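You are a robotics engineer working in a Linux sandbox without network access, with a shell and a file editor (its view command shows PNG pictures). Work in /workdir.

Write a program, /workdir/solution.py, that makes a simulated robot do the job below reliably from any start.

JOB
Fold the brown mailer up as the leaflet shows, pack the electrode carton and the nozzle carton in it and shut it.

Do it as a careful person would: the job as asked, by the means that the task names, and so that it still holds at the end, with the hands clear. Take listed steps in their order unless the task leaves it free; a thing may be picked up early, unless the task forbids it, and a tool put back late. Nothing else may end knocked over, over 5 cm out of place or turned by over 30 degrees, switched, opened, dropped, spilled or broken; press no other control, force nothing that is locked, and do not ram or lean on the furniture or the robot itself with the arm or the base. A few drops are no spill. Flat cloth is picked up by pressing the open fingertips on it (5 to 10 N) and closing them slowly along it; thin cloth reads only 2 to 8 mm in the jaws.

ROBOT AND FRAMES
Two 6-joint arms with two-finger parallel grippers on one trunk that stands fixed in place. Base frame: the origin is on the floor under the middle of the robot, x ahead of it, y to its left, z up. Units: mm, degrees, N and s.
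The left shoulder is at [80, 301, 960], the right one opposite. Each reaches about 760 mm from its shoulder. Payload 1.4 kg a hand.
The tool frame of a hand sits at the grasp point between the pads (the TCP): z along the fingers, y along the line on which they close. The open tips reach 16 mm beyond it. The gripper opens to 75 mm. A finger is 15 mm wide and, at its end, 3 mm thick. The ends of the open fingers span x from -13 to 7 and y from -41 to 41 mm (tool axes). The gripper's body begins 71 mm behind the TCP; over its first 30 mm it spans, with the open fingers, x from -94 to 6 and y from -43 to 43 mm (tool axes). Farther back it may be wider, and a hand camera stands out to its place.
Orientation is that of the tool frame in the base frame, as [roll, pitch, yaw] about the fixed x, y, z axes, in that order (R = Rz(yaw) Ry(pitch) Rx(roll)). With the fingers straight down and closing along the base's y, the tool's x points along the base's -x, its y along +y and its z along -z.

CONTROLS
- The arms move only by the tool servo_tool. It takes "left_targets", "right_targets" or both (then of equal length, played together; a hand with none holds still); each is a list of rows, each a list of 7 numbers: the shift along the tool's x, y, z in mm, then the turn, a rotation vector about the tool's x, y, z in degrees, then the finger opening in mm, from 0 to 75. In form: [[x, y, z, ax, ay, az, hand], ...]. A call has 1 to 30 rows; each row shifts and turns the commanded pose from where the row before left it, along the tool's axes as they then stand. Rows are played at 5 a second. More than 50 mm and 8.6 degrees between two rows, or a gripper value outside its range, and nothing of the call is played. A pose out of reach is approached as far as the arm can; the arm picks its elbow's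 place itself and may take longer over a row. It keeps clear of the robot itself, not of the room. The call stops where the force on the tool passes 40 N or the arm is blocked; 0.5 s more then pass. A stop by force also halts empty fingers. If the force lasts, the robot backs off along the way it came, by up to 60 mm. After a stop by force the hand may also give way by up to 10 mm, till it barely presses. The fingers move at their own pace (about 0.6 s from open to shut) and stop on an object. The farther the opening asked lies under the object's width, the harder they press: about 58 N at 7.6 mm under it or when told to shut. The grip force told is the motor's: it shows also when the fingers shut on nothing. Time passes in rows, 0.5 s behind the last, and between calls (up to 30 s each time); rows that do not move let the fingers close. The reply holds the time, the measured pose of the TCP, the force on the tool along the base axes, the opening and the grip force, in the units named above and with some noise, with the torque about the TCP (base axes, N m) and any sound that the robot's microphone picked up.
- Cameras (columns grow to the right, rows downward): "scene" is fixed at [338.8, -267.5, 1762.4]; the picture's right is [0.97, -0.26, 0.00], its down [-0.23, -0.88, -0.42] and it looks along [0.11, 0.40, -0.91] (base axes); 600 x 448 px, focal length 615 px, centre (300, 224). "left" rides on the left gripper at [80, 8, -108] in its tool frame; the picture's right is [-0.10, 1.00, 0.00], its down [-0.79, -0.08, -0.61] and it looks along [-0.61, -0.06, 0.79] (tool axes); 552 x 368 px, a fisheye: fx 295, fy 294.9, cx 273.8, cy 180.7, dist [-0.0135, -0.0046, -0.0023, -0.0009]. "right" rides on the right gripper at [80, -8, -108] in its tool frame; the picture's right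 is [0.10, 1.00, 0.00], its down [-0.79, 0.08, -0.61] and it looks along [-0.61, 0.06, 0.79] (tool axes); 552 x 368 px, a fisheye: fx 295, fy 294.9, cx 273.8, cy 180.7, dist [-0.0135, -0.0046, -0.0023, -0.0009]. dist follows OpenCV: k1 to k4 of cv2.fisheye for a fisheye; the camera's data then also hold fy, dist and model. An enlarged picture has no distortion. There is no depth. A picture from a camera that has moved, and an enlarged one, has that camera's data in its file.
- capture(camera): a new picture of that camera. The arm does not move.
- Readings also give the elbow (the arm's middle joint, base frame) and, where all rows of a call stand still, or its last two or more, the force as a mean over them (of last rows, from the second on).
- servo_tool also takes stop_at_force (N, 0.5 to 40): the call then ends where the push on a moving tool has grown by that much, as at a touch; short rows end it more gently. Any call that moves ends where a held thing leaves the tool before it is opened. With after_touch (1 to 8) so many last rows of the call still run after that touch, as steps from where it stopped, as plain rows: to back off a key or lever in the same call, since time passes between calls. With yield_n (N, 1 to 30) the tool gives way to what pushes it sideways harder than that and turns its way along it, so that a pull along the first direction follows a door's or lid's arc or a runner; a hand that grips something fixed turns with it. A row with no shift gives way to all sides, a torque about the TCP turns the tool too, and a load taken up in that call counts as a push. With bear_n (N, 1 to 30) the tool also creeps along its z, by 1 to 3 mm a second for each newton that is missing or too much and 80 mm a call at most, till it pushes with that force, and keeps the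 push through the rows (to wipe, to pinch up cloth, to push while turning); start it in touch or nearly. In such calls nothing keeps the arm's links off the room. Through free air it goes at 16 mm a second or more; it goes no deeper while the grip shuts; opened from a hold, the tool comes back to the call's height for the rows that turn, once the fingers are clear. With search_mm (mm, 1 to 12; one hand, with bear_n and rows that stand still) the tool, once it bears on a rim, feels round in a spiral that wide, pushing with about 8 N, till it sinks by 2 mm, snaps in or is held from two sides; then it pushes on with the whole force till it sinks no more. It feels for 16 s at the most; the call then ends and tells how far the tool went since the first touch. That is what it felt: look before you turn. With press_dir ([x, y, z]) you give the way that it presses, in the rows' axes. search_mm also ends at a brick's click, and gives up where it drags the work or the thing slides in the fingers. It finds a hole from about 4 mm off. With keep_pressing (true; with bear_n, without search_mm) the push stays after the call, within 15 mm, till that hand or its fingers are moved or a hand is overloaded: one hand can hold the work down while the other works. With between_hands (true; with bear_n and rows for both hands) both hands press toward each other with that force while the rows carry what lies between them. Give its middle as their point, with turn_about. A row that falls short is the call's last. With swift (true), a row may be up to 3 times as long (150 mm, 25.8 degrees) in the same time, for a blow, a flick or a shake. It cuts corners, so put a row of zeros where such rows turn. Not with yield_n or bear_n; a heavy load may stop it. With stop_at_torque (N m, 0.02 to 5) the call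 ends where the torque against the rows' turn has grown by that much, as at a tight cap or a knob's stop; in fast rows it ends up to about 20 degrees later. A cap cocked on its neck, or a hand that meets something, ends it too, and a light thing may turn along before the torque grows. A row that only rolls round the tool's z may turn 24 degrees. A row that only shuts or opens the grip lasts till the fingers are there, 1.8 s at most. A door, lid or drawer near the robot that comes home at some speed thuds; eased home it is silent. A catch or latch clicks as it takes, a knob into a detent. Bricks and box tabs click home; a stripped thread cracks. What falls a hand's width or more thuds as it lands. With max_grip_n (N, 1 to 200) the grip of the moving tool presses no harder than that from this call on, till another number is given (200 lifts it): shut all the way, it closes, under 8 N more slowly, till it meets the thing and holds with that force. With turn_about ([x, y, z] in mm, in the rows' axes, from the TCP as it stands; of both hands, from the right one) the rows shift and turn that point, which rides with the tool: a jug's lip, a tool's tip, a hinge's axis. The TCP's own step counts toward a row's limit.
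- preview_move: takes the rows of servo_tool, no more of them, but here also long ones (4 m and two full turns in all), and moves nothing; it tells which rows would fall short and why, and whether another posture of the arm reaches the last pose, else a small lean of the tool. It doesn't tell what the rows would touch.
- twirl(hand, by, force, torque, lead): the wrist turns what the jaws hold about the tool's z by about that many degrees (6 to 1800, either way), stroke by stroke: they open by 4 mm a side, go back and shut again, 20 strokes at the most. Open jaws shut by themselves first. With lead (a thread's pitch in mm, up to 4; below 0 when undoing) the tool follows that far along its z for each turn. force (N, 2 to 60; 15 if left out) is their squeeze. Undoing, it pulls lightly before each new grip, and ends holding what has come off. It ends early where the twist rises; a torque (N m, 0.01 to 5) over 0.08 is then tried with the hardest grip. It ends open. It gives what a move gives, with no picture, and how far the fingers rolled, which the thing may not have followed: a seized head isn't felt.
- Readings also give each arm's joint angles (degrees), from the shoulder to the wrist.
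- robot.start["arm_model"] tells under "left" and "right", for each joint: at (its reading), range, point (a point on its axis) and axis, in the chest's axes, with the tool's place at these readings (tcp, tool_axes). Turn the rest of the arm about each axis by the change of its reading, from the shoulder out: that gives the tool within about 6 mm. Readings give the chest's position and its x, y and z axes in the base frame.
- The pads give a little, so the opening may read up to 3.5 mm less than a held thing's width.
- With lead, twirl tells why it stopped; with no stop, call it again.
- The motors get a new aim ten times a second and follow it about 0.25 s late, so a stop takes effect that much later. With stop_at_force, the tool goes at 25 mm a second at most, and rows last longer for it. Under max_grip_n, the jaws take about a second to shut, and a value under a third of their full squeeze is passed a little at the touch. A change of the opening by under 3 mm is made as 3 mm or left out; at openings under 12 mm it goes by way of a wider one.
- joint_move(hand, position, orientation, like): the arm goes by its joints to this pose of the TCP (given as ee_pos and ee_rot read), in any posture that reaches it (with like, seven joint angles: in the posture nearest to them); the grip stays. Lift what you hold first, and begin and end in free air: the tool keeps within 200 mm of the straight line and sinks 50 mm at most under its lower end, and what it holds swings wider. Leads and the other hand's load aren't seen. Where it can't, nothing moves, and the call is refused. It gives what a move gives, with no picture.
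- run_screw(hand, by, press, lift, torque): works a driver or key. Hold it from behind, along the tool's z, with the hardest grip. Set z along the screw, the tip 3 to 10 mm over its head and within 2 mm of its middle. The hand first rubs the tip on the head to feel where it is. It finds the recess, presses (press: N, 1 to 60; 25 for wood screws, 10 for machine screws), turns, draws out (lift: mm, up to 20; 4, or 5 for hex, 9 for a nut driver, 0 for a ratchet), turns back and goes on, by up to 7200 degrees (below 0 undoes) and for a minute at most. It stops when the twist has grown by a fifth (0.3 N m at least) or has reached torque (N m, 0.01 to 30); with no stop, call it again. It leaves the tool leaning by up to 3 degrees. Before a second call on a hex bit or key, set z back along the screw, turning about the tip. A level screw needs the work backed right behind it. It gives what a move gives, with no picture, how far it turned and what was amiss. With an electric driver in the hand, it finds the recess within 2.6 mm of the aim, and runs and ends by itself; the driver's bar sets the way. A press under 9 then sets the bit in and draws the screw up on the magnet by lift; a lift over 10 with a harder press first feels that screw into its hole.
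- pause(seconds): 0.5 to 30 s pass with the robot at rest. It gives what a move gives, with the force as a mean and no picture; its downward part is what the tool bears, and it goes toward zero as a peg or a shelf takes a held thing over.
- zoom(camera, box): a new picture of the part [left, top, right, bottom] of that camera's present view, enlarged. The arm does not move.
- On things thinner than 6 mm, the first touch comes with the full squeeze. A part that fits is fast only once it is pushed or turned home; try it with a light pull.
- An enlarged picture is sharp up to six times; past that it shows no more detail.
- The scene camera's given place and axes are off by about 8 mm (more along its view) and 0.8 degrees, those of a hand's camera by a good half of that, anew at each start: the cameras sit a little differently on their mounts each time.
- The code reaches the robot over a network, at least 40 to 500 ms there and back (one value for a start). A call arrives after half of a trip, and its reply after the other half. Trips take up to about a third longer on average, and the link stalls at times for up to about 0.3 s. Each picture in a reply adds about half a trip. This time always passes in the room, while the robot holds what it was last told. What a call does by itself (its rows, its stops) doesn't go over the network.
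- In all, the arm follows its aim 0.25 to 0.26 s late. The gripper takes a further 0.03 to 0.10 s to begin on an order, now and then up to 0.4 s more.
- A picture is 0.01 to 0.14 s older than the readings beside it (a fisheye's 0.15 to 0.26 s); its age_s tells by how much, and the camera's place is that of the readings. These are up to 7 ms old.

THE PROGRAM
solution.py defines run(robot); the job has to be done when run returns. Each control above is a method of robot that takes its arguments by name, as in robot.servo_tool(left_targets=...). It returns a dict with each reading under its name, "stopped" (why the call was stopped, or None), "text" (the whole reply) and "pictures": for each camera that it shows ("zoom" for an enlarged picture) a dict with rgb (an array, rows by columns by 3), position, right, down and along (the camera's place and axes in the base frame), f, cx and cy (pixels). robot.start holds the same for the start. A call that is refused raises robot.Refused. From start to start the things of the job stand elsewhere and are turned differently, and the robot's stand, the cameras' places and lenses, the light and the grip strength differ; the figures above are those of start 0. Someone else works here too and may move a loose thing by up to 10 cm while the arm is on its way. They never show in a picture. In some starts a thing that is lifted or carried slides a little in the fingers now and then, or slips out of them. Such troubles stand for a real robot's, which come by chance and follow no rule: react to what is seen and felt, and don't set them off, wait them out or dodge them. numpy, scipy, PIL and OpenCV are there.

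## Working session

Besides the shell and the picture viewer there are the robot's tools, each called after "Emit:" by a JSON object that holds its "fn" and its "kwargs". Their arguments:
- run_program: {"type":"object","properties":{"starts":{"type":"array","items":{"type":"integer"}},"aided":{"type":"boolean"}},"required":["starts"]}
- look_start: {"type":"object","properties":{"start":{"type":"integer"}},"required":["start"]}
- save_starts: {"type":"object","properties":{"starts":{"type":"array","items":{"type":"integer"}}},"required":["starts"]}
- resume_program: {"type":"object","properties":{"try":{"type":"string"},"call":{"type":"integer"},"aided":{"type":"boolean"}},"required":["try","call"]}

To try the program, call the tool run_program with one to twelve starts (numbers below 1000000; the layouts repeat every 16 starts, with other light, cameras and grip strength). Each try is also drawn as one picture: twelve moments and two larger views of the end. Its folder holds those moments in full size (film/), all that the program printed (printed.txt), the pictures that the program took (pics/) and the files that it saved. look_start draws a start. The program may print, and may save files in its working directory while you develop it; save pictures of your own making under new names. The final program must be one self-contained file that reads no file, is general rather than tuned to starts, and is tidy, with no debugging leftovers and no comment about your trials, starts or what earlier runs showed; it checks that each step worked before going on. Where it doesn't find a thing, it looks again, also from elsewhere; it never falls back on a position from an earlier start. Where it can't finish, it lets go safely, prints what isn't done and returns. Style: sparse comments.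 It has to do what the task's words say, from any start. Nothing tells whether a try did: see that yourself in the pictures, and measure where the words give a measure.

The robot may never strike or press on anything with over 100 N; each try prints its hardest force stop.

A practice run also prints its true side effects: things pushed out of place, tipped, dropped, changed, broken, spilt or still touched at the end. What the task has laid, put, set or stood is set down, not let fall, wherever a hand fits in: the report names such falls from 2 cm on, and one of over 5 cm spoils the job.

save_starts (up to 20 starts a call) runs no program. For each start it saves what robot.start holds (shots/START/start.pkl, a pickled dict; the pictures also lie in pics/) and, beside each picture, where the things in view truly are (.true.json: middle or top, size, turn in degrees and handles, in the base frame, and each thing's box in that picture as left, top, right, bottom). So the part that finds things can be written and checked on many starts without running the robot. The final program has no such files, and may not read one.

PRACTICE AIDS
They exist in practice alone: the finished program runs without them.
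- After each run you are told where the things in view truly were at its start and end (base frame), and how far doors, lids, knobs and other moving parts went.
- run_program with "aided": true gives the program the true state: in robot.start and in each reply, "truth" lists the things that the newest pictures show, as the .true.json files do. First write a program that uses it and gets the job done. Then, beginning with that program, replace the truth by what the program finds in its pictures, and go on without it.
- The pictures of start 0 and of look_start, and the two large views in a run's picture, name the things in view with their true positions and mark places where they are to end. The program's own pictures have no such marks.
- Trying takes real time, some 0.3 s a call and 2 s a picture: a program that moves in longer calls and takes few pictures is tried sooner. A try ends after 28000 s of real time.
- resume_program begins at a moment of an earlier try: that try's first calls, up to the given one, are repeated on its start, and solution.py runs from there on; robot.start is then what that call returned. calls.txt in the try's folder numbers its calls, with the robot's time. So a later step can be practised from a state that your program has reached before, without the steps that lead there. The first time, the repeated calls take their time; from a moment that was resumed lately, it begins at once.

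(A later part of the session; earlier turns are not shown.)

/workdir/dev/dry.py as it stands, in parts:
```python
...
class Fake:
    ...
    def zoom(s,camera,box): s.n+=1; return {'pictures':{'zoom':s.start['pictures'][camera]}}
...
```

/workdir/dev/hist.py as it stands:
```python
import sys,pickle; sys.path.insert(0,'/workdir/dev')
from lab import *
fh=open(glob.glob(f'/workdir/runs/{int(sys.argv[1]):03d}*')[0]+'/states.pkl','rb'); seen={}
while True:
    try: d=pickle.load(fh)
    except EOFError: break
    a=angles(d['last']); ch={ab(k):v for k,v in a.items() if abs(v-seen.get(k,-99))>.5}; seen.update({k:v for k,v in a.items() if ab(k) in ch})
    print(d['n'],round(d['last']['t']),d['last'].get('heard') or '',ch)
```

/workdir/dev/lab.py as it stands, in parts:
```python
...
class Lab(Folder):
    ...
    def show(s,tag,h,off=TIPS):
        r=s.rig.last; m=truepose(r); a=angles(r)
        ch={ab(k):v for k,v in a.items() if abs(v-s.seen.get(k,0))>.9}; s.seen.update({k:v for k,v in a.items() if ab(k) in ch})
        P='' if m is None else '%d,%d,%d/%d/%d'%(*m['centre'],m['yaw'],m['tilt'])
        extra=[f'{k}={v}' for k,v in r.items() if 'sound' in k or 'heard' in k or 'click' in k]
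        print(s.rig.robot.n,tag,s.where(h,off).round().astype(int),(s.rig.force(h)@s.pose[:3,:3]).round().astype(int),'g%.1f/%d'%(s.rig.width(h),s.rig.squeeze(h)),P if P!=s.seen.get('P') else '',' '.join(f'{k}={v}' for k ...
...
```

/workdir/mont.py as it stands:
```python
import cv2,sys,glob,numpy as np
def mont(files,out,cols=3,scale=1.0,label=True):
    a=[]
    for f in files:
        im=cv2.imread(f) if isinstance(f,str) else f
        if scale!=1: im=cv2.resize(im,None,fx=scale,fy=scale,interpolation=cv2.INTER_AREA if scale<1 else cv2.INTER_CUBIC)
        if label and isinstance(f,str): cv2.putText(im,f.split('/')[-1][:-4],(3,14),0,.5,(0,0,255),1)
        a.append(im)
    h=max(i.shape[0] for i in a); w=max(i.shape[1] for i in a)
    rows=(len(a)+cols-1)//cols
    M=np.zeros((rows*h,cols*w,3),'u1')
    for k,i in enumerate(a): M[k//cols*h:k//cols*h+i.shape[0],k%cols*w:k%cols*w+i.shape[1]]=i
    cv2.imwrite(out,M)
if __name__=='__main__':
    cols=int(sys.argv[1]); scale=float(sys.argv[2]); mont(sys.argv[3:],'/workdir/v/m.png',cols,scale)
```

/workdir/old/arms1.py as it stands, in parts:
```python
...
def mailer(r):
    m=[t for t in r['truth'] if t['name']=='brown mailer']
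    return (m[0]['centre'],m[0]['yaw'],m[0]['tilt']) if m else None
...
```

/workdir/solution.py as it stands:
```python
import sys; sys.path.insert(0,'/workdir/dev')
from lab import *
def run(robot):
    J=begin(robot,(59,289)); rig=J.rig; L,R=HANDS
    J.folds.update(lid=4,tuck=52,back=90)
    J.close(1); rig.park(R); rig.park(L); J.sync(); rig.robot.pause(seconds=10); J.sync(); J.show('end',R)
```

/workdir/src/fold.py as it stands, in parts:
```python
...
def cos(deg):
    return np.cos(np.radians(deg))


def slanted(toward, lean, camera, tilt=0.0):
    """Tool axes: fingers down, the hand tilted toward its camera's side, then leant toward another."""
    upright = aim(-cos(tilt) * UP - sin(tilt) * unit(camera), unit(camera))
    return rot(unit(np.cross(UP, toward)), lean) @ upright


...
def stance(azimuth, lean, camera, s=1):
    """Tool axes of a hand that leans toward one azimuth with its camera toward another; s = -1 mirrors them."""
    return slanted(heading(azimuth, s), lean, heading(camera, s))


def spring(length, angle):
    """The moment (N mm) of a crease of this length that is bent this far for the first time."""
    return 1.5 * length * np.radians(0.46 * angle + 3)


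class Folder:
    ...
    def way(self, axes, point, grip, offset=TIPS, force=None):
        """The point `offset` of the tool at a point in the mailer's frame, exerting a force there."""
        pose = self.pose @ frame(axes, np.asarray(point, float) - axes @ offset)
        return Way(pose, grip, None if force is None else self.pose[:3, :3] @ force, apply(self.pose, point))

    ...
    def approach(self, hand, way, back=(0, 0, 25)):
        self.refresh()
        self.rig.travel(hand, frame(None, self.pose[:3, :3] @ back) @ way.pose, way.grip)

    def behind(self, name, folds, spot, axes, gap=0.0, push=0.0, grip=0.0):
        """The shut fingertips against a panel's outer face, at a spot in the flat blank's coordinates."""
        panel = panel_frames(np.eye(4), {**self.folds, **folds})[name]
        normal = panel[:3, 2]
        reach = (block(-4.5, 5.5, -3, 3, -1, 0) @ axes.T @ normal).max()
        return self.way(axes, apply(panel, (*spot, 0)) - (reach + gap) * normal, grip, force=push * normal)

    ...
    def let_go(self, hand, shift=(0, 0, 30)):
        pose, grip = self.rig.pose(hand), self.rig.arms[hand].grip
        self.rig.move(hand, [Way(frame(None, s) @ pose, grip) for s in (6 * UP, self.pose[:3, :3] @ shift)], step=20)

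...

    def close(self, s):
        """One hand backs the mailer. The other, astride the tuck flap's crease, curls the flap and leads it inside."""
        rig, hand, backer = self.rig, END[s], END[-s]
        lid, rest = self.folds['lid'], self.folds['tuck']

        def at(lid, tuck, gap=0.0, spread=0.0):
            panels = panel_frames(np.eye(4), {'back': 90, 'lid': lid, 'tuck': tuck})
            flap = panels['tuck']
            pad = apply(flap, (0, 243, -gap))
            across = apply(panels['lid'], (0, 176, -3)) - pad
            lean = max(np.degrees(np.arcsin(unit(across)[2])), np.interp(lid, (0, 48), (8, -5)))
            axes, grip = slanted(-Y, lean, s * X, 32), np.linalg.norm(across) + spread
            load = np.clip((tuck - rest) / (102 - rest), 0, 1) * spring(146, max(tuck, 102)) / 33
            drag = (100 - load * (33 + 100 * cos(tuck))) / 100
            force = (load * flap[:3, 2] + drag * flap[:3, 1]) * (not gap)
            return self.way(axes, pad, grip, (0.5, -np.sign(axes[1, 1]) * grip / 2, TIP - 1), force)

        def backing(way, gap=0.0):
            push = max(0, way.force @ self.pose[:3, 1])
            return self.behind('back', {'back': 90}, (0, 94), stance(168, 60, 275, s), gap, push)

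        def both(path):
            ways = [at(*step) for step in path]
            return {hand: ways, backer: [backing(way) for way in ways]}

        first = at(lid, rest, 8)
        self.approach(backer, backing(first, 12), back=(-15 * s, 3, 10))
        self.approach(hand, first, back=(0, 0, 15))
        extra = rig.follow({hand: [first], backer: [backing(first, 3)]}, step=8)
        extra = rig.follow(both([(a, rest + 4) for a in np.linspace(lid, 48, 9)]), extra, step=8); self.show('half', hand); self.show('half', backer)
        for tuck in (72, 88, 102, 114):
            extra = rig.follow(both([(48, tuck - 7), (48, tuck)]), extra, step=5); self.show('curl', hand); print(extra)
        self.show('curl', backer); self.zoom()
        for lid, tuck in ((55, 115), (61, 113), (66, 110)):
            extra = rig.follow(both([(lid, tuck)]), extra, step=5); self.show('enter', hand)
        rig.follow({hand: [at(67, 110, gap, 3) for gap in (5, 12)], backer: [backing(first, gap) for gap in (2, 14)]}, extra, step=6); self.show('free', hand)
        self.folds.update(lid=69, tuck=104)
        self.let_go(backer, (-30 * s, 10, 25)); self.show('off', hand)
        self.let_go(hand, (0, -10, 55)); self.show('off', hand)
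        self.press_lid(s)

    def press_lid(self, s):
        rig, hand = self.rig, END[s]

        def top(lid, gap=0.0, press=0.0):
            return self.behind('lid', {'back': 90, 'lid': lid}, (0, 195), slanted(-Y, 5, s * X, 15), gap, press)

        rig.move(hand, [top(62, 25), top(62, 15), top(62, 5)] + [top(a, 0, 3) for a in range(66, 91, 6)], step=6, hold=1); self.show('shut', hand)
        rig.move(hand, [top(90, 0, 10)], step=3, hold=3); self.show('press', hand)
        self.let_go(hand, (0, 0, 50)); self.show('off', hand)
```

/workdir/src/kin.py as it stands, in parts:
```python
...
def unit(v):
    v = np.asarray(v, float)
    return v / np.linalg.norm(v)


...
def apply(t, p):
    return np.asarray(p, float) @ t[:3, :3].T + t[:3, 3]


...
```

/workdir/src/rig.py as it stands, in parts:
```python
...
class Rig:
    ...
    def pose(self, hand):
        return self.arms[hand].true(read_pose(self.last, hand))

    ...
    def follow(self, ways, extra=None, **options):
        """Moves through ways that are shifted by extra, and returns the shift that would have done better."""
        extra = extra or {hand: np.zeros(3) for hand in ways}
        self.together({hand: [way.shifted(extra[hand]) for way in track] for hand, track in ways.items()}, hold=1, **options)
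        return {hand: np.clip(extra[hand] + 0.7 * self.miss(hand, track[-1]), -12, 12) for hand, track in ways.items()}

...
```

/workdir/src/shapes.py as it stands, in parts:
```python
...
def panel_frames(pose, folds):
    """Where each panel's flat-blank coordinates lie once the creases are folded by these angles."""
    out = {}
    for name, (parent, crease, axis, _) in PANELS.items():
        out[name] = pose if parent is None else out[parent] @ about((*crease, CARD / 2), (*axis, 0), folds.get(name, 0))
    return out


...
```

Emit:
{"fn": "resume_program", "kwargs": {"try": "059_start14", "call": 289, "aided": true}}

```text
start 14: the program ran to its end; ended at 694 s after 23 calls; force stops 0; side effects: none; picture: runs/062_start14/film.png
truly, at the start (base frame, mm): brown mailer middle [374.0, 60.0, 741.0], turned -86.0 degrees; electrode carton middle [340.0, 415.0, 748.0], turned 61.0 degrees; brown mailer inside top [378.0, 61.0, 743.0], turned -86.0 degrees; nozzle carton middle [440.0, -198.0, 748.0], turned 62.0 degrees; brown mailer left wall top middle [362.0, 211.0, 741.0], turned to -0.0 degrees (shut 90.0, open 0.0); brown mailer left outer wall middle [365.0, 178.0, 741.0], turned to -0.0 degrees (shut 90.0, open 0.0); brown mailer right front ear middle [303.0, -53.0, 741.0], turned to -0.0 degrees (shut 90.0, open 0.0); brown mailer left inner wall middle [360.0, 243.0, 741.0], turned to -0.0 degrees (shut 90.0, open 0.0); brown mailer left front ear middle [286.0, 161.0, 741.0], turned to -0.0 degrees (shut 90.0, open 0.0); brown mailer left back ear middle [445.0, 174.0, 741.0], turned to 0.0 degrees (shut 90.0, open 0.0); brown mailer front wall middle [293.0, 54.0, 741.0], turned to 0.0 degrees (shut 90.0, open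 0.0); brown mailer right outer wall middle [383.0, -57.0, 741.0], turned to -0.0 degrees (shut 90.0, open 0.0); brown mailer right wall top middle [385.0, -90.0, 741.0], turned to -0.0 degrees (shut 90.0, open 0.0); brown mailer right inner wall middle [388.0, -122.0, 741.0], turned to -0.0 degrees (shut 90.0, open 0.0); brown mailer back wall middle [455.0, 67.0, 741.0], turned to -0.0 degrees (shut 90.0, open 0.0); brown mailer left lid wing middle [526.0, 171.0, 741.0], turned to 0.0 degrees (shut 90.0, open 0.0)
truly, at the end (base frame, mm): brown mailer middle [438.0, 8.0, 741.0], turned -83.0 degrees; electrode carton middle [416.0, 3.0, 751.0], turned -79.0 degrees; brown mailer inside top [442.0, 9.0, 743.0], turned -83.0 degrees; nozzle carton middle [462.0, 9.0, 751.0], turned 97.0 degrees; brown mailer left lid wing middle [434.0, 86.0, 830.0], turned to 86.9 degrees (shut 90.0, open 0.0); brown mailer left wall top middle [428.0, 93.0, 800.0], turned to 94.1 degrees (shut 90.0, open 0.0); brown mailer left outer wall middle [427.0, 96.0, 771.0], turned to 89.5 degrees (shut 90.0, open 0.0); brown mailer left inner wall middle [428.0, 89.0, 771.0], turned to 85.2 degrees (shut 90.0, open 0.0); brown mailer right lid wing middle [452.0, -68.0, 830.0], turned to 87.7 degrees (shut 90.0, open 0.0); brown mailer right wall top middle [447.0, -76.0, 800.0], turned to 94.1 degrees (shut 90.0, open 0.0); brown mailer right outer wall middle [448.0, -80.0, 771.0], turned to 89.5 degrees (shut 90.0, open 0.0)
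truly, parts that move: brown mailer left wall top turns from 90 (shut) to 0 (open) degrees: -0 at the start, -0 to 94.5 on the way, 94.1 at the end; brown mailer left outer wall turns from 90 (shut) to 0 (open) degrees: -0 at the start, -0 to 89.6 on the way, 89.5 at the end; brown mailer right front ear turns from 90 (shut) to 0 (open) degrees: -0 at the start, -0 to -0 on the way, -0 at the end; brown mailer left inner wall turns from 90 (shut) to 0 (open) degrees: -0 at the start, -0 to 85.2 on the way, 85.2 at the end; brown mailer left front ear turns from 90 (shut) to 0 (open) degrees: -0 at the start, -0 to -0 on the way, -0 at the end; brown mailer left back ear turns from 90 (shut) to 0 (open) degrees: 0 at the start, 0 to 0 on the way, 0 at the end; brown mailer front wall turns from 90 (shut) to 0 (open) degrees: 0 at the start, 0 to 90.2 on the way, 89.5 at the end; brown mailer right outer wall turns from 90 (shut) to 0 (open) degrees: -0 at the start, -0 to 89.6 on the way, 89.5 at the end
293 half [ -1 -23 120] [ 2 -1  1] g62.1/0  back=91.3 tuck=60.5 lid=47.0 Lwing=87.9
293 half [ 0 59 45] [ 1  3 -1] g0.0/40  
294 curl [ -1 -24 109] [ 2 -2  1] g59.1/0  tuck=70.8 lid=50.4
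{'right': array([-1.9,  0.3, -4.7]), 'left': array([ 0.9,  1.3, -2.3])}
295 curl [  1 -21 104] [-2  3  2] g52.4/1 413,6,741/-90/0 tuck=85.4 lid=52.3
{'right': array([-1.4,  1.4, -4.1]), 'left': array([ 2.2,  1.8, -1.8])}
296 curl [  0 -18 101] [-1 -1  3] g46.7/1 413,7,741/-90/0 tuck=99.3
{'right': array([-1. ,  2.1, -3.6]), 'left': array([ 3.4,  2.3, -1.7])}
297 curl [  1 -15 100] [-1 -2  4] g41.3/1 414,7,741/-90/0 tuck=112.3
{'right': array([-0.3,  2.9, -3.4]), 'left': array([ 4.5,  2.7, -1.5])}
297 curl [ 1 57 44] [ 1 -1  0] g0.0/40  
299 enter [  0 -17  92] [-1 -2  1] g41.3/1  tuck=117.8 lid=59.9
300 enter [ -1 -18  87] [ 0 -2  2] g41.3/1  lid=61.5
301 enter [ -2 -20  84] [ 1 -2  4] g44.3/0  tuck=114.9
302 free [ -5 -28  82] [1 1 0] g56.7/0  tuck=105.7 lid=58.7 Rinner=84.9 Linner=84.9
303 off [ -5 -28  82] [0 0 2] g56.7/0  
304 off [ -5 -36 142] [ 0  0 -2] g56.7/0  tuck=69.6 lid=36.8 Lwing=86.9
305 shut [  3 -37  65] [ 0 -1  2] g0.0/43 438,8,741/-83/0 tuck=93.5 lid=49.6 Lwing=87.9 Rtop=94.1
306 press [  6 -41  58] [0 0 1] g0.0/43  tuck=89.3 lid=44.7
307 off [  6 -40 111] [-1  2 -1] g0.0/43  tuck=66.0 lid=33.2 Lwing=86.9
312 end [ 426 -216  217] [1 2 0] g0.0/43
```

```bash
cd /workdir; python3 - <<'E'
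s=open('src/fold.py').read()
a=s.index("    def close(self, s):"); b=s.index("    def press_lid(")
s=s[:a]+'''    def close(self, s):
        """One hand backs the mailer. The other, astride the tuck flap's crease, curls the flap and leads it inside."""
        rig, hand, backer = self.rig, END[s], END[-s]
        lid, rest = self.folds['lid'], self.folds['tuck']

        def pad(side, lean, point, grip, force):
            axes = slanted(-Y, lean, s * X, 32)
            return self.way(axes, point, grip, (0.5, side * np.sign(axes[1, 1]) * grip / 2, TIP - 1), force)

        def at(lid, tuck, gap=0.0):
            panels = panel_frames(np.eye(4), {'back': 90, 'lid': lid, 'tuck': tuck})
            flap = panels['tuck']
            front = apply(flap, (0, 241, -gap))
            across = apply(panels['lid'], (0, 178, np.interp(lid, (48, 55), (-3, 0)))) - front
            lean = max(np.degrees(np.arcsin(unit(across)[2])), np.interp(lid, (0, 48), (8, -5)))
            load = np.clip((tuck - rest) / (102 - rest), 0, 1) * spring(146, max(tuck, 102)) / 31
            drag = np.interp(lid, (48, 62), (1, 3)) - load * (0.31 + cos(tuck))
            return pad(-1, lean, front, np.linalg.norm(across), (load * flap[:3, 2] + drag * flap[:3, 1]) * (not gap))

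        def down(lid, lean, grip, press):
            panel = panel_frames(np.eye(4), {'back': 90, 'lid': lid})['lid']
            return pad(1, lean, apply(panel, (0, 178, -3)), grip, -press * UP)

        def backing(way, gap=0.0):
            push = max(0, way.force @ self.pose[:3, 1])
            return self.behind('back', {'back': 90}, (0, 94), stance(168, 60, 275, s), gap, push)

        def both(ways, gap=0.0):
            return {hand: ways, backer: [backing(way, gap) for way in ways]}

        first = at(lid, rest, 8)
        self.approach(backer, backing(first, 12), back=(-15 * s, 3, 10))
        self.approach(hand, first, back=(0, 0, 15))
        extra = rig.follow(both([first], 3), step=8)
        extra = rig.follow(both([at(a, rest + 4) for a in np.linspace(lid, 48, 9)]), extra, step=8); self.show('half', hand); self.show('half', backer)
        for tuck in (72, 88, 102, 112):
            extra = rig.follow(both([at(48, tuck - 7), at(48, tuck)]), extra, step=5); self.show('curl', hand)
        for lid, tuck in ((55, 112), (61, 111), (66, 109), (67, 108)):
            extra = rig.follow(both([at(lid, tuck)]), extra, step=5); self.show('enter', hand); print(extra)
        self.zoom()
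        extra = rig.follow(both([down(68, 24, 52, 3), down(70, 18, 66, 4), down(74, 18, 75, 4)]), extra, step=4); self.show('free', hand)
        extra = rig.follow(both([down(82, 16, 75, 6)], 2), extra, step=4); self.show('down', hand)
        extra = rig.follow(both([down(90, 16, 75, 9)], 4), extra, step=4); self.show('down', hand)
        extra = rig.follow(both([down(90, 16, 75, 14)], 12), extra, step=4); self.show('down', hand)
        self.folds.update(lid=90, tuck=90)
        self.let_go(backer, (-30 * s, 10, 25)); self.show('off', hand)
        self.let_go(hand, (0, -10, 55)); self.show('off', hand)

'''+s[b:]
open('src/fold.py','w').write(s)
E
python3 dev/dry.py 14
```

```text
DRY: {'back': 4, 'tuck': -9}
293 half [ -1 -24 117] [0 0 0] g62.5/0  
293 half [ 0 59 44] [0 0 0] g0.0/0  
DRY: {'back': 4, 'tuck': -8}
294 curl [ -1 -23 110] [0 0 0] g58.5/0  
DRY: {'back': 4, 'tuck': -8}
295 curl [ -1 -21 106] [0 0 0] g53.5/0  
DRY: {'back': 4, 'tuck': -9}
296 curl [ -1 -18 104] [0 0 0] g48.3/0  
DRY: {'back': 4, 'tuck': -8}
297 curl [ -1 -15 103] [0 0 0] g44.2/0  
DRY: {'back': 4, 'tuck': 0}
298 enter [ -1 -21  93] [0 0 0] g41.7/0  
{'right': array([-0., -0., -0.]), 'left': array([-0.,  0., -0.])}
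DRY: {'back': 4}
299 enter [ -1 -24  85] [0 0 0] g42.2/0  
{'right': array([-0., -0., -0.]), 'left': array([-0.,  0., -0.])}
DRY: {'back': 4}
300 enter [ -1 -27  79] [0 0 0] g43.0/0  
{'right': array([-0., -0., -0.]), 'left': array([-0.,  0., -0.])}
DRY: {'back': 4}
301 enter [ -1 -27  77] [0 0 0] g43.5/0  
{'right': array([-0., -0., -0.]), 'left': array([-0.,  0., -0.])}
DRY: {'back': 4}
303 free [ -1 -48  71] [0 0 0] g75.0/0  
DRY: {'back': 5}
304 down [ -1 -51  63] [0 0 0] g75.0/0  
305 down [ -1 -53  53] [0 0 0] g75.0/0  
306 down [ -1 -53  53] [0 0 0] g75.0/0  
307 off [ -1 -53  53] [0 0 0] g75.0/0  
308 off [ -1 -63 108] [0 0 0] g75.0/0  
313 end [ 446 -144  214] [0 0 0] g75.0/0  
calls 26 time 52 cpu 2
```

Emit:
{"fn": "resume_program", "kwargs": {"try": "059_start14", "call": 289, "aided": true}}

```text
start 14: the program ran to its end; ended at 692 s after 24 calls; force stops 0; side effects: none; picture: runs/063_start14/film.png
truly, at the start (base frame, mm): brown mailer middle [374.0, 60.0, 741.0], turned -86.0 degrees; electrode carton middle [340.0, 415.0, 748.0], turned 61.0 degrees; brown mailer inside top [378.0, 61.0, 743.0], turned -86.0 degrees; nozzle carton middle [440.0, -198.0, 748.0], turned 62.0 degrees; brown mailer left wall top middle [362.0, 211.0, 741.0], turned to -0.0 degrees (shut 90.0, open 0.0); brown mailer left outer wall middle [365.0, 178.0, 741.0], turned to -0.0 degrees (shut 90.0, open 0.0); brown mailer right front ear middle [303.0, -53.0, 741.0], turned to -0.0 degrees (shut 90.0, open 0.0); brown mailer left inner wall middle [360.0, 243.0, 741.0], turned to -0.0 degrees (shut 90.0, open 0.0); brown mailer left front ear middle [286.0, 161.0, 741.0], turned to -0.0 degrees (shut 90.0, open 0.0); brown mailer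 left back ear middle [445.0, 174.0, 741.0], turned to 0.0 degrees (shut 90.0, open 0.0); brown mailer front wall middle [293.0, 54.0, 741.0], turned to 0.0 degrees (shut 90.0, open 0.0); brown mailer right outer wall middle [383.0, -57.0, 741.0], turned to -0.0 degrees (shut 90.0, open 0.0); brown mailer right wall top middle [385.0, -90.0, 741.0], turned to -0.0 degrees (shut 90.0, open 0.0); brown mailer right inner wall middle [388.0, -122.0, 741.0], turned to -0.0 degrees (shut 90.0, open 0.0); brown mailer back wall middle [455.0, 67.0, 741.0], turned to -0.0 degrees (shut 90.0, open 0.0); brown mailer left lid wing middle [526.0, 171.0, 741.0], turned to 0.0 degrees (shut 90.0, open 0.0)
truly, at the end (base frame, mm): brown mailer middle [410.0, 7.0, 741.0], turned -89.0 degrees; electrode carton middle [389.0, 3.0, 751.0], turned -86.0 degrees; brown mailer inside top [414.0, 7.0, 743.0], turned -89.0 degrees; nozzle carton middle [436.0, 5.0, 751.0], turned 91.0 degrees; brown mailer left wall top middle [409.0, 92.0, 800.0], turned to 94.4 degrees (shut 90.0, open 0.0); brown mailer left outer wall middle [409.0, 95.0, 771.0], turned to 89.6 degrees (shut 90.0, open 0.0); brown mailer right wall top middle [411.0, -78.0, 800.0], turned to 94.4 degrees (shut 90.0, open 0.0); brown mailer left inner wall middle [409.0, 88.0, 771.0], turned to 84.9 degrees (shut 90.0, open 0.0); brown mailer left lid wing middle [411.0, 84.0, 777.0], turned to 89.0 degrees (shut 90.0, open 0.0); brown mailer right outer wall middle [411.0, -82.0, 771.0], turned to 89.6 degrees (shut 90.0, open 0.0); brown mailer right inner wall middle [411.0, -75.0, 771.0], turned to 84.9 degrees (shut 90.0, open 0.0); brown mailer right lid wing middle [412.0, -71.0, 777.0], turned to 89.0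 degrees (shut 90.0, open 0.0)
truly, parts that move: brown mailer left wall top turns from 90 (shut) to 0 (open) degrees: -0 at the start, -0 to 94.5 on the way, 94.4 at the end; brown mailer left outer wall turns from 90 (shut) to 0 (open) degrees: -0 at the start, -0 to 89.6 on the way, 89.6 at the end; brown mailer right front ear turns from 90 (shut) to 0 (open) degrees: -0 at the start, -0 to -0 on the way, -0 at the end; brown mailer left inner wall turns from 90 (shut) to 0 (open) degrees: -0 at the start, -0 to 84.9 on the way, 84.9 at the end; brown mailer left front ear turns from 90 (shut) to 0 (open) degrees: -0 at the start, -0 to -0 on the way, -0 at the end; brown mailer left back ear turns from 90 (shut) to 0 (open) degrees: 0 at the start, 0 to 0 on the way, 0 at the end; brown mailer front wall turns from 90 (shut) to 0 (open) degrees: 0 at the start, 0 to 90.2 on the way, 89.2 at the end; brown mailer right outer wall turns from 90 (shut) to 0 (open) degrees: -0 at the start, -0 to 89.6 on the way, 89.6 at the end
293 half [ -1 -23 120] [ 1 -1  2] g58.1/0  back=91.3 tuck=58.7 lid=48.0 Lwing=87.9
293 half [ 0 59 45] [ 0  3 -1] g0.0/39  
294 curl [  0 -24 110] [1 0 3] g54.0/0 413,6,741/-90/0 tuck=70.2 lid=50.9
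295 curl [  0 -22 106] [-2  3  2] g50.0/0  tuck=83.8 lid=52.6
296 curl [  1 -19 102] [-1 -1  3] g44.3/0  tuck=98.8
297 curl [  0 -16 102] [-1 -2  4] g40.8/1 415,7,741/-90/0 tuck=106.7 lid=53.8
298 enter [  0 -20  92] [ 0 -2  2] g37.8/1  tuck=109.6 lid=60.2 Linner=84.9
{'right': array([-0.7,  2.8, -2.8]), 'left': array([ 4.4,  2.8, -1.4])}
299 enter [  0 -23  85] [ 0 -3  2] g37.8/1  lid=65.7
{'right': array([-1.6,  3.1, -2.9]), 'left': array([ 4.6,  3.1, -1.3])}
300 enter [  0 -25  80] [-1 -3  3] g37.8/1  tuck=107.5 lid=69.5
{'right': array([-2.5,  3.4, -4.3]), 'left': array([ 4.7,  3.3, -1.3])}
301 enter [  0 -26  77] [ 0 -2  2] g37.8/0  lid=71.2
{'right': array([-3.2,  3.5, -4.4]), 'left': array([ 4.9,  3.5, -1.3])}
303 free [ -2 -46  70] [1 1 3] g75.1/0 413,7,741/-89/0 tuck=102.6 lid=72.4 Rinner=84.9
304 down [ -1 -52  61] [-1  2  3] g75.1/0 411,7,741/-89/0 tuck=96.9 lid=82.0 Rwing=88.7
305 down [  2 -56  50] [1 0 8] g75.1/0 410,7,741/-89/0 front=89.1 tuck=88.2 lid=91.4 Lwing=89.0
306 down [  3 -56  49] [ 3 -2 15] g75.1/0  
307 off [  3 -56  49] [ 1 -2 14] g75.1/0  
308 off [  3 -65 109] [ 0  1 -1] g75.1/0  
313 end [ 447 -142  217] [0 1 1] g75.1/0
```

```bash
cd /workdir; python3 dev/hist.py 63 | tail -12; ls runs/063_start14/pics; python3 mont.py 3 1 runs/063_start14/pics/*.png runs/063_start14/film/11*.png
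```

```text
302 662  {}
303 665  {'tuck': 102.6, 'lid': 72.4}
304 667  {'tuck': 96.9, 'lid': 82.0}
305 668  {'front': 89.1, 'tuck': 88.2, 'lid': 91.4, 'Rwing': 89.0}
306 670  {}
307 671  {}
308 673  {}
309 677  {}
310 681  {}
311 681  {}
312 692  {}
313 681  {}
355_zoom.json
355_zoom.png
368_zoom.json
368_zoom.png
378_zoom.json
378_zoom.png
380_zoom.json
380_zoom.png
```

View /workdir/v/m.png

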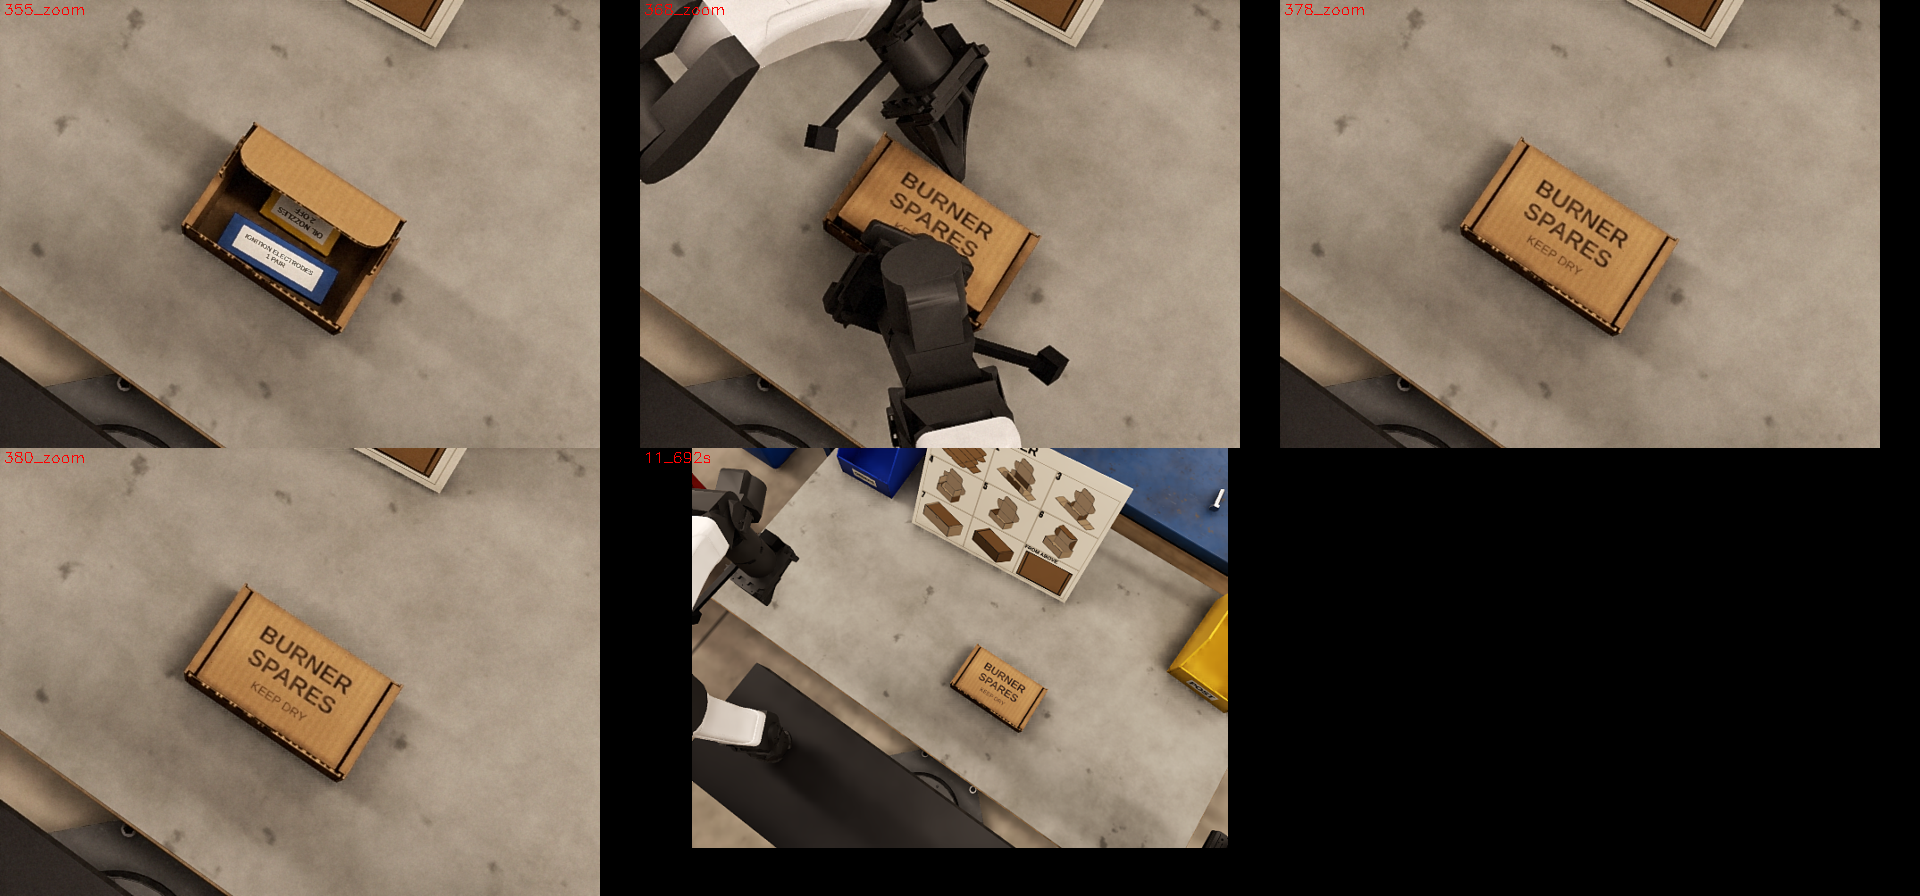

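```bash
cd /workdir; cp -r src src_0150; cat dev/blank.py dev/calib0.py dev/t_cal.py; python3 mont.py 4 0.75 $(for i in $(seq 0 15); do ls shots/$i/pics/*scene.png; done)
```

```text
import numpy as np, cv2
from kin import *
from cam import *

HALF = [(0, -100.5), (5.5, -102), (9.5, -106), (11, -111), (85.5, -111), (85.5, -109.3), (108, -107.4),
        (132.7, -93), (132.7, -59), (129, -55.2), (129, -53.3), (148.3, -53.3), (148.3, -49.3), (211.7, -46),
        (211.7, -10), (214.7, -8), (214.7, 8), (211.7, 10), (211.7, 46), (148.3, 49.3), (148.3, 53.3),
        (129, 53.3), (129, 55.2), (132.7, 59), (132.7, 93), (108, 107.4), (85.5, 109.3), (85.5, 111), (78, 111),
        (78, 113.5), (86, 115), (95, 119), (104, 125.5), (113, 135.5), (121, 146), (127.7, 156.5), (127.7, 187),
        (78, 204.5), (78, 212), (73, 212), (73, 241), (71.4, 249), (66.8, 256), (60, 260.6), (52, 262.2), (0, 262.2)]
OUTLINE = np.array(HALF + [(-x, y) for x, y in HALF[-2:0:-1]], float)


def edge_points(poly, spacing, margin=2.0):
    """Points along a counter-clockwise polygon and their outward normals."""
    ps, ns = [], []
    for a, b in zip(poly, np.roll(poly, -1, 0)):
        length = np.linalg.norm(b - a)
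        if length < 2 * margin + 2:
            continue
        d = (b - a) / length
        k = max(1, int(round((length - 2 * margin) / spacing)))
        for s in margin + (np.arange(k) + 0.5) * (length - 2 * margin) / k:
            ps.append(a + s * d)
            ns.append((d[1], -d[0]))
    return np.array(ps), np.array(ns)


def warmth(rgb, blur=0.7):
    """Log red/blue ratio, the green's place between them, and the brightness."""
    g = np.log(cv2.GaussianBlur(rgb.astype(np.float32), (0, 0), blur) + 8)
    return np.dstack([g[..., 0] - g[..., 2], g[..., 0] - g[..., 1], g.mean(2)])
import pickle,sys
from blank import *
from scipy.optimize import least_squares
B0=frame(None,(400,0,740))
def solve(D,h):
    qs=[ik(h,read_pose(d['r'],h))[0] for d in D]
    C=[inv(read_pose(d['r'],h))@d['given'] for d in D]
    def res(x):
        P=x.reshape(-1,6); out=[]
        for d,q,c in zip(D,qs,C):
            T=B0@twist(P[2])@inv(B0)@fk(h,q+P[0])@c@twist(P[1]); tip=inv(c)
            out.append(untwist(inv(T@tip)@d['true']@tip)*[1,1,1,3,3,3])
        return np.r_[np.ravel(out),P[0]*.5,P[1]*[.15,.15,.15,1,1,1],P[2]*[.15,.15,.15,.7,.7,.7]]
    P=least_squares(res,np.zeros(18)).x.reshape(3,6)
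    return dict(dq=P[0],base=B0@twist(P[2])@inv(B0),mount=twist(P[1]))
if __name__=='__main__':
    data=pickle.load(open(sys.argv[1]+'.fit','rb'))
    cal={h:solve([d for d in data if d['h']==h],h) for h in HANDS}
    for h in HANDS: print(cal[h]['dq'].round(2),untwist(cal[h]['mount']).round(2))
    pickle.dump(cal,open(sys.argv[2],'wb'))
import pickle,sys
sys.path.insert(0,'/workdir')
from blank import *
from mont import mont
from scipy.optimize import least_squares
np.set_printoptions(precision=1,suppress=True,linewidth=150)
EP,EN=edge_points(OUTLINE,4.0)
def fit(v,M,T0):
    W=warmth(v.rgb)
    T=T0.copy()
    for reach in (40,28,20,12,8,5,4):
        N=np.c_[EN,np.zeros(len(EN))]@M[:3,:3].T
        P=apply(M,np.c_[EP,np.full(len(EP),3.0)])
        facing=((T[:3,3]-P)*N).sum(1)>0
        uv=v.project(P,T); tg=v.project(P+np.cross(UP,N),T)-uv; tg/=np.linalg.norm(tg,axis=1)[:,None]
        n=np.c_[tg[:,1],-tg[:,0]]; n*=np.sign(((v.project(P+N,T)-uv)*n).sum(1))[:,None]
        s=np.arange(-reach-6,reach+6.01,0.5)
        pts=uv[:,None]+s[None,:,None]*n[:,None]
        pr=sample(W,pts,np.nan)
        w=pr[...,0]; L=pr[...,2]
        g=w[:,:-24]*0
        ins=(w[:,4:-20]+w[:,7:-17])/2; out=(w[:,17:-7]+w[:,20:-4])/2
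        sc=ins-out
        ok=(ins>0.25)&(L[:,20:-4]>4.5)&(L[:,4:-20]>4.5)
        sc=np.where(ok&np.isfinite(sc),sc,0)*np.exp(-0.5*(s[12:-12]/reach)**2)
        k=sc.argmax(1); good=sc.max(1)>0.15
        off=np.zeros(len(P))
        for i in np.where(good)[0]:
            c=k[i]+12; seg=np.s_[c-7:c+8]
            l=L[i,seg]; d=-np.gradient(w[i,seg]); dl=-np.gradient(l)
            e=dl if dl[2:-2].max()>0.06 else d
            j=np.argmax(e[1:-1])+1; den=e[j-1]-2*e[j]+e[j+1]
            off[i]=s[c-7+j]+(0.25*(e[j-1]-e[j+1])/den if den<0 else 0)
        good&=np.isfinite(off)
        tgt=uv+off[:,None]*n
        def res(x):
            return np.r_[((v.project(P[good],T@twist(x))-tgt[good])*n[good]).sum(1), untwist(inv(T0)@T@twist(x))*[.02,.02,.02,.05,.05,.05]]
        r=least_squares(res,np.zeros(6),loss='cauchy',f_scale=max(.7,reach/6))
        T=T@twist(r.x)
    return T,good.sum(),np.median(abs(r.fun[:-6])),tgt[good]
if __name__=='__main__':
    start,data=pickle.load(open(sys.argv[1],'rb'))
    m=[t for t in start['truth'] if t['name']=='brown mailer'][0]
    M=planar(m['centre'][0],m['centre'][1],m['yaw']); ims=[]
    for d in data:
        v=View(d['pic']); T,n,e,tg=fit(v,M,v.given); d['true']=T; d['n']=n; d['e']=e; d['given']=v.given
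        E=T@inv(v.given); tcp=read_pose(d['r'],d['h'])[:3,3]
        print(d['h'],n,round(e,2),'dTCP',apply(E,tcp)-tcp,'rot',untwist(E)[3:],joints(d['r'],d['h']))
        im=v.rgb[:,:,::-1].copy()
        for u in v.project(apply(M,np.c_[EP,np.full(len(EP),3.0)]),T): cv2.circle(im,tuple(np.round(u).astype(int)),1,(0,0,255),-1)
        for u in v.project(apply(M,np.c_[EP,np.full(len(EP),3.0)])): cv2.circle(im,tuple(np.round(u).astype(int)),1,(255,0,0),-1)
        ims.append(im); del d['pic']
    mont(ims[:6]+ims[18:24],'/workdir/v/m.png',4,0.7)
    pickle.dump(data,open(sys.argv[1]+'.fit','wb'))
```

View /workdir/v/m.png

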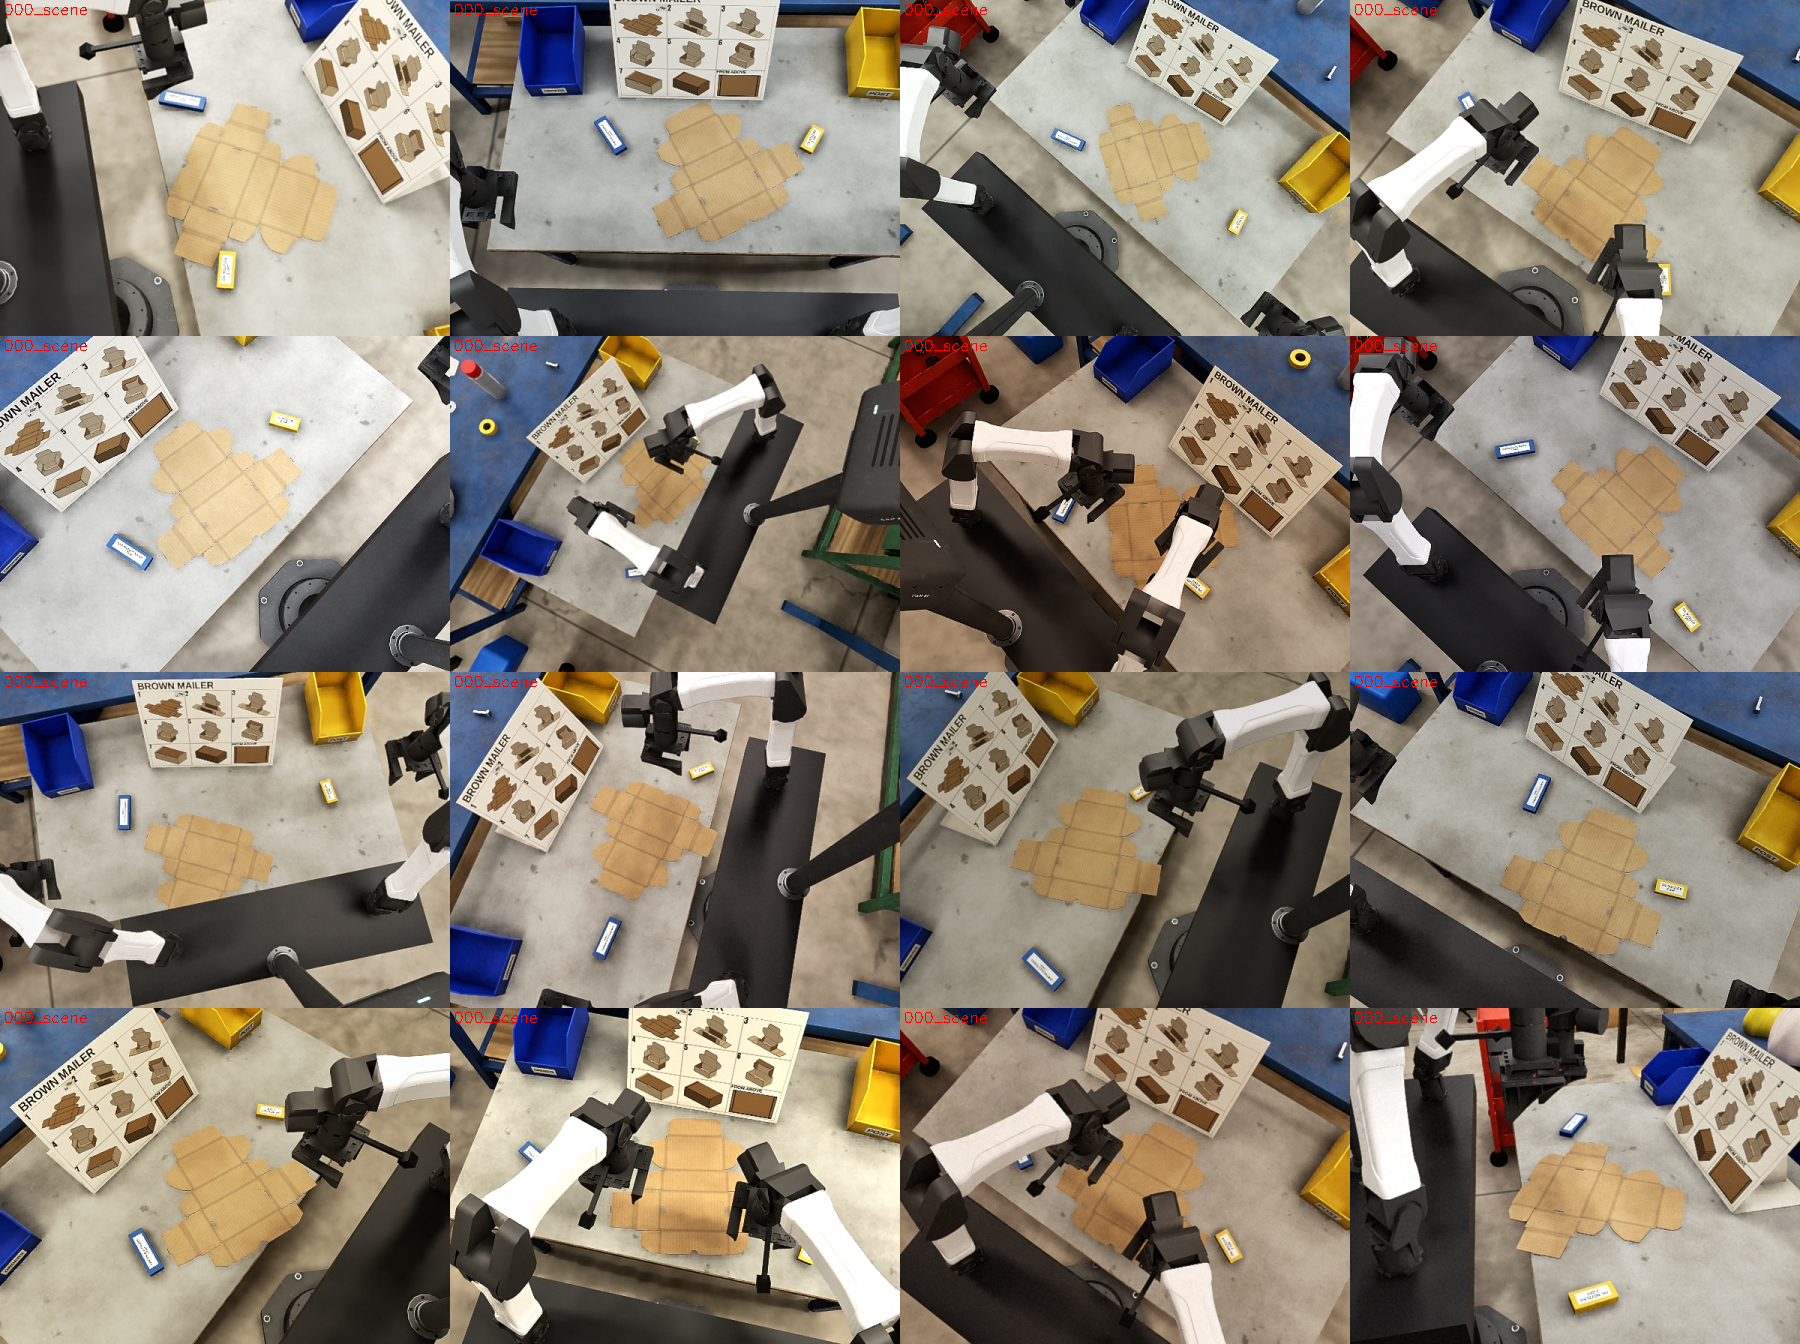

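```bash
cd /workdir; for r in runs/0[2-6]*; do echo $r $(ls $r/pics 2>/dev/null | grep png | sed 's/.png//' | tr '\n' ' ' | cut -c1-200); done | tail -45; cat runs/063_start14/pics/378_zoom.json; echo; cat shots/3/pics/000_left.json; ls dev old; cat mont.py
```

```text
runs/020_start14 002_zoom 043_right
runs/021_start14 002_zoom
runs/022_start14 002_zoom 029_zoom 044_zoom
runs/023_start14 030_zoom
runs/024_start14 031_zoom 037_zoom 074_zoom
runs/025_start14 031_zoom 037_zoom 067_zoom
runs/026_start14 031_zoom 037_zoom 071_zoom
runs/027_start14 012_zoom
runs/028_start14 009_zoom 018_zoom
runs/029_start14 018_zoom 026_zoom 033_zoom 036_zoom 070_zoom 083_zoom
runs/030_start14 037_zoom 048_zoom 079_zoom 085_zoom 095_zoom 101_zoom
runs/031_start14 050_zoom 080_zoom 087_zoom 101_zoom 113_zoom 123_zoom 130_zoom 142_zoom 149_zoom
runs/032_start14 114_zoom 116_zoom 126_zoom 135_zoom
runs/033_start14 051_zoom 082_zoom 089_zoom 103_zoom
runs/034_start14 051_zoom 060_zoom 074_zoom 085_zoom 093_zoom
runs/035_start14 051_zoom 060_zoom 062_zoom 071_zoom 084_zoom 087_zoom 095_zoom 107_zoom 114_zoom
runs/036_start14 051_zoom 062_zoom 070_zoom 077_zoom 085_zoom
runs/037_start14 051_zoom 063_zoom 071_zoom 079_zoom
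runs/038_start14 051_zoom 063_zoom 071_zoom 083_zoom 090_zoom 103_zoom 110_zoom 117_zoom
runs/039_start14 051_zoom 061_zoom 063_zoom 066_zoom 079_zoom 081_zoom 083_zoom
runs/040_start14 051_zoom
runs/041_start14 051_zoom 063_zoom 071_zoom 083_zoom 090_zoom 102_zoom 109_zoom 116_zoom
runs/042_start14 102_zoom 105_zoom 107_zoom 109_zoom 111_zoom 113_zoom 115_zoom 117_zoom 120_zoom
runs/043_start14 091_zoom 092_zoom 104_zoom 111_zoom 122_zoom 135_zoom 145_zoom 152_zoom 165_zoom 172_zoom 178_zoom 185_zoom 192_zoom 202_zoom 206_zoom 209_zoom 213_zoom
runs/044_start14 051_zoom 063_zoom 074_zoom 080_zoom 092_zoom 099_zoom 104_zoom 111_zoom 123_zoom 134_zoom 141_zoom 154_zoom 161_zoom
runs/045_start14 124_zoom 137_zoom 144_zoom 157_zoom 164_zoom 171_zoom 180_zoom 185_zoom 188_zoom 192_zoom
runs/046_start14 172_zoom 173_zoom 183_left 186_left
runs/047_start14 193_left 195_left 199_left 200_zoom
runs/048_start14 125_zoom 138_zoom 145_zoom 160_zoom 167_zoom 174_zoom 183_left 187_left 191_left 196_zoom
runs/049_start14 168_zoom 175_zoom 181_zoom 191_left 194_left 200_left 204_zoom
runs/050_start14 210_left 211_zoom
runs/051_start14 203_left 206_left 207_zoom
runs/052_start14 201_left 206_left 207_zoom
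runs/053_start14 210_left 211_zoom
runs/054_start14 212_zoom 213_zoom 226_zoom 245_zoom
runs/055_start14 247_zoom 248_zoom 264_zoom
runs/056_start14 266_zoom 267_zoom 268_scene 281_zoom 282_scene 283_scene 294_zoom 295_scene 296_scene
runs/057_start14 284_zoom 285_scene 286_scene 297_zoom 298_scene 299_scene
runs/058_start14 287_scene 299_zoom 300_scene 301_scene 309_zoom 318_zoom 326_zoom 335_zoom 341_zoom
runs/059_start14 321_zoom 329_zoom 343_zoom 352_zoom 360_zoom 370_zoom 373_zoom
runs/060_start14 354_zoom 362_zoom 371_zoom 374_zoom
runs/061_start14 355_zoom 364_zoom 377_zoom 379_zoom
runs/062_start14 355_zoom 364_zoom 377_zoom 379_zoom
runs/063_start14 355_zoom 368_zoom 378_zoom 380_zoom
{"position": [239.8, -9.5, 1743.1], "right": [0.5653, -0.8249, 0.0], "down": [-0.7989, -0.5475, -0.2489], "along": [0.2053, 0.1407, -0.9685], "f": 999.7, "cx": 202.4, "cy": 147.3, "age_s": 0.11}
{"position": [301.2, 259.3, 1059.8], "right": [0.0993, 0.9951, 0.002], "down": [0.7847, -0.0795, 0.6148], "along": [0.6119, -0.0594, -0.7887], "f": 295.0, "cx": 273.8, "cy": 180.7, "fy": 294.9, "dist": [-0.0135, -0.0046, -0.0023, -0.0009], "model": "fisheye", "age_s": 0.193}dev:
__pycache__
blank.py
cal14.pkl
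cal4.pkl
calib0.py
dry.py
feas.py
hist.py
hist2.py
lab.py
o_ear.py
o_ear2.py
o_tuck.py
o_wing.py
o_wing2.py
o_wing3.py
opt.py
t_cal.py
t_cal2.py

old:
arms0.py
arms1.py
blank.py
calib0.py
cam.py
exp.py
fold_pry.py
fold_v1.py
kin.py
model.py
t_cal.py
t_kin.py
t_reach.py
t_shape.py
viz.py
import cv2,sys,glob,numpy as np
def mont(files,out,cols=3,scale=1.0,label=True):
    a=[]
    for f in files:
        im=cv2.imread(f) if isinstance(f,str) else f
        if scale!=1: im=cv2.resize(im,None,fx=scale,fy=scale,interpolation=cv2.INTER_AREA if scale<1 else cv2.INTER_CUBIC)
        if label and isinstance(f,str): cv2.putText(im,f.split('/')[-1][:-4],(3,14),0,.5,(0,0,255),1)
        a.append(im)
    h=max(i.shape[0] for i in a); w=max(i.shape[1] for i in a)
    rows=(len(a)+cols-1)//cols
    M=np.zeros((rows*h,cols*w,3),'u1')
    for k,i in enumerate(a): M[k//cols*h:k//cols*h+i.shape[0],k%cols*w:k%cols*w+i.shape[1]]=i
    cv2.imwrite(out,M)
if __name__=='__main__':
    cols=int(sys.argv[1]); scale=float(sys.argv[2]); mont(sys.argv[3:],'/workdir/v/m.png',cols,scale)
```

```bash
cd /workdir/runs; python3 ../mont.py 4 0.8 030_start14/pics/{037,048,079}_zoom.png 044_start14/pics/{051,063,074,092,104,123,141}_zoom.png 054_start14/pics/{212,226}_zoom.png 058_start14/pics/{299,318}_zoom.png 048_start14/pics/183_left.png 020_start14/pics/043_right.png
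```

```text
(no output)
```

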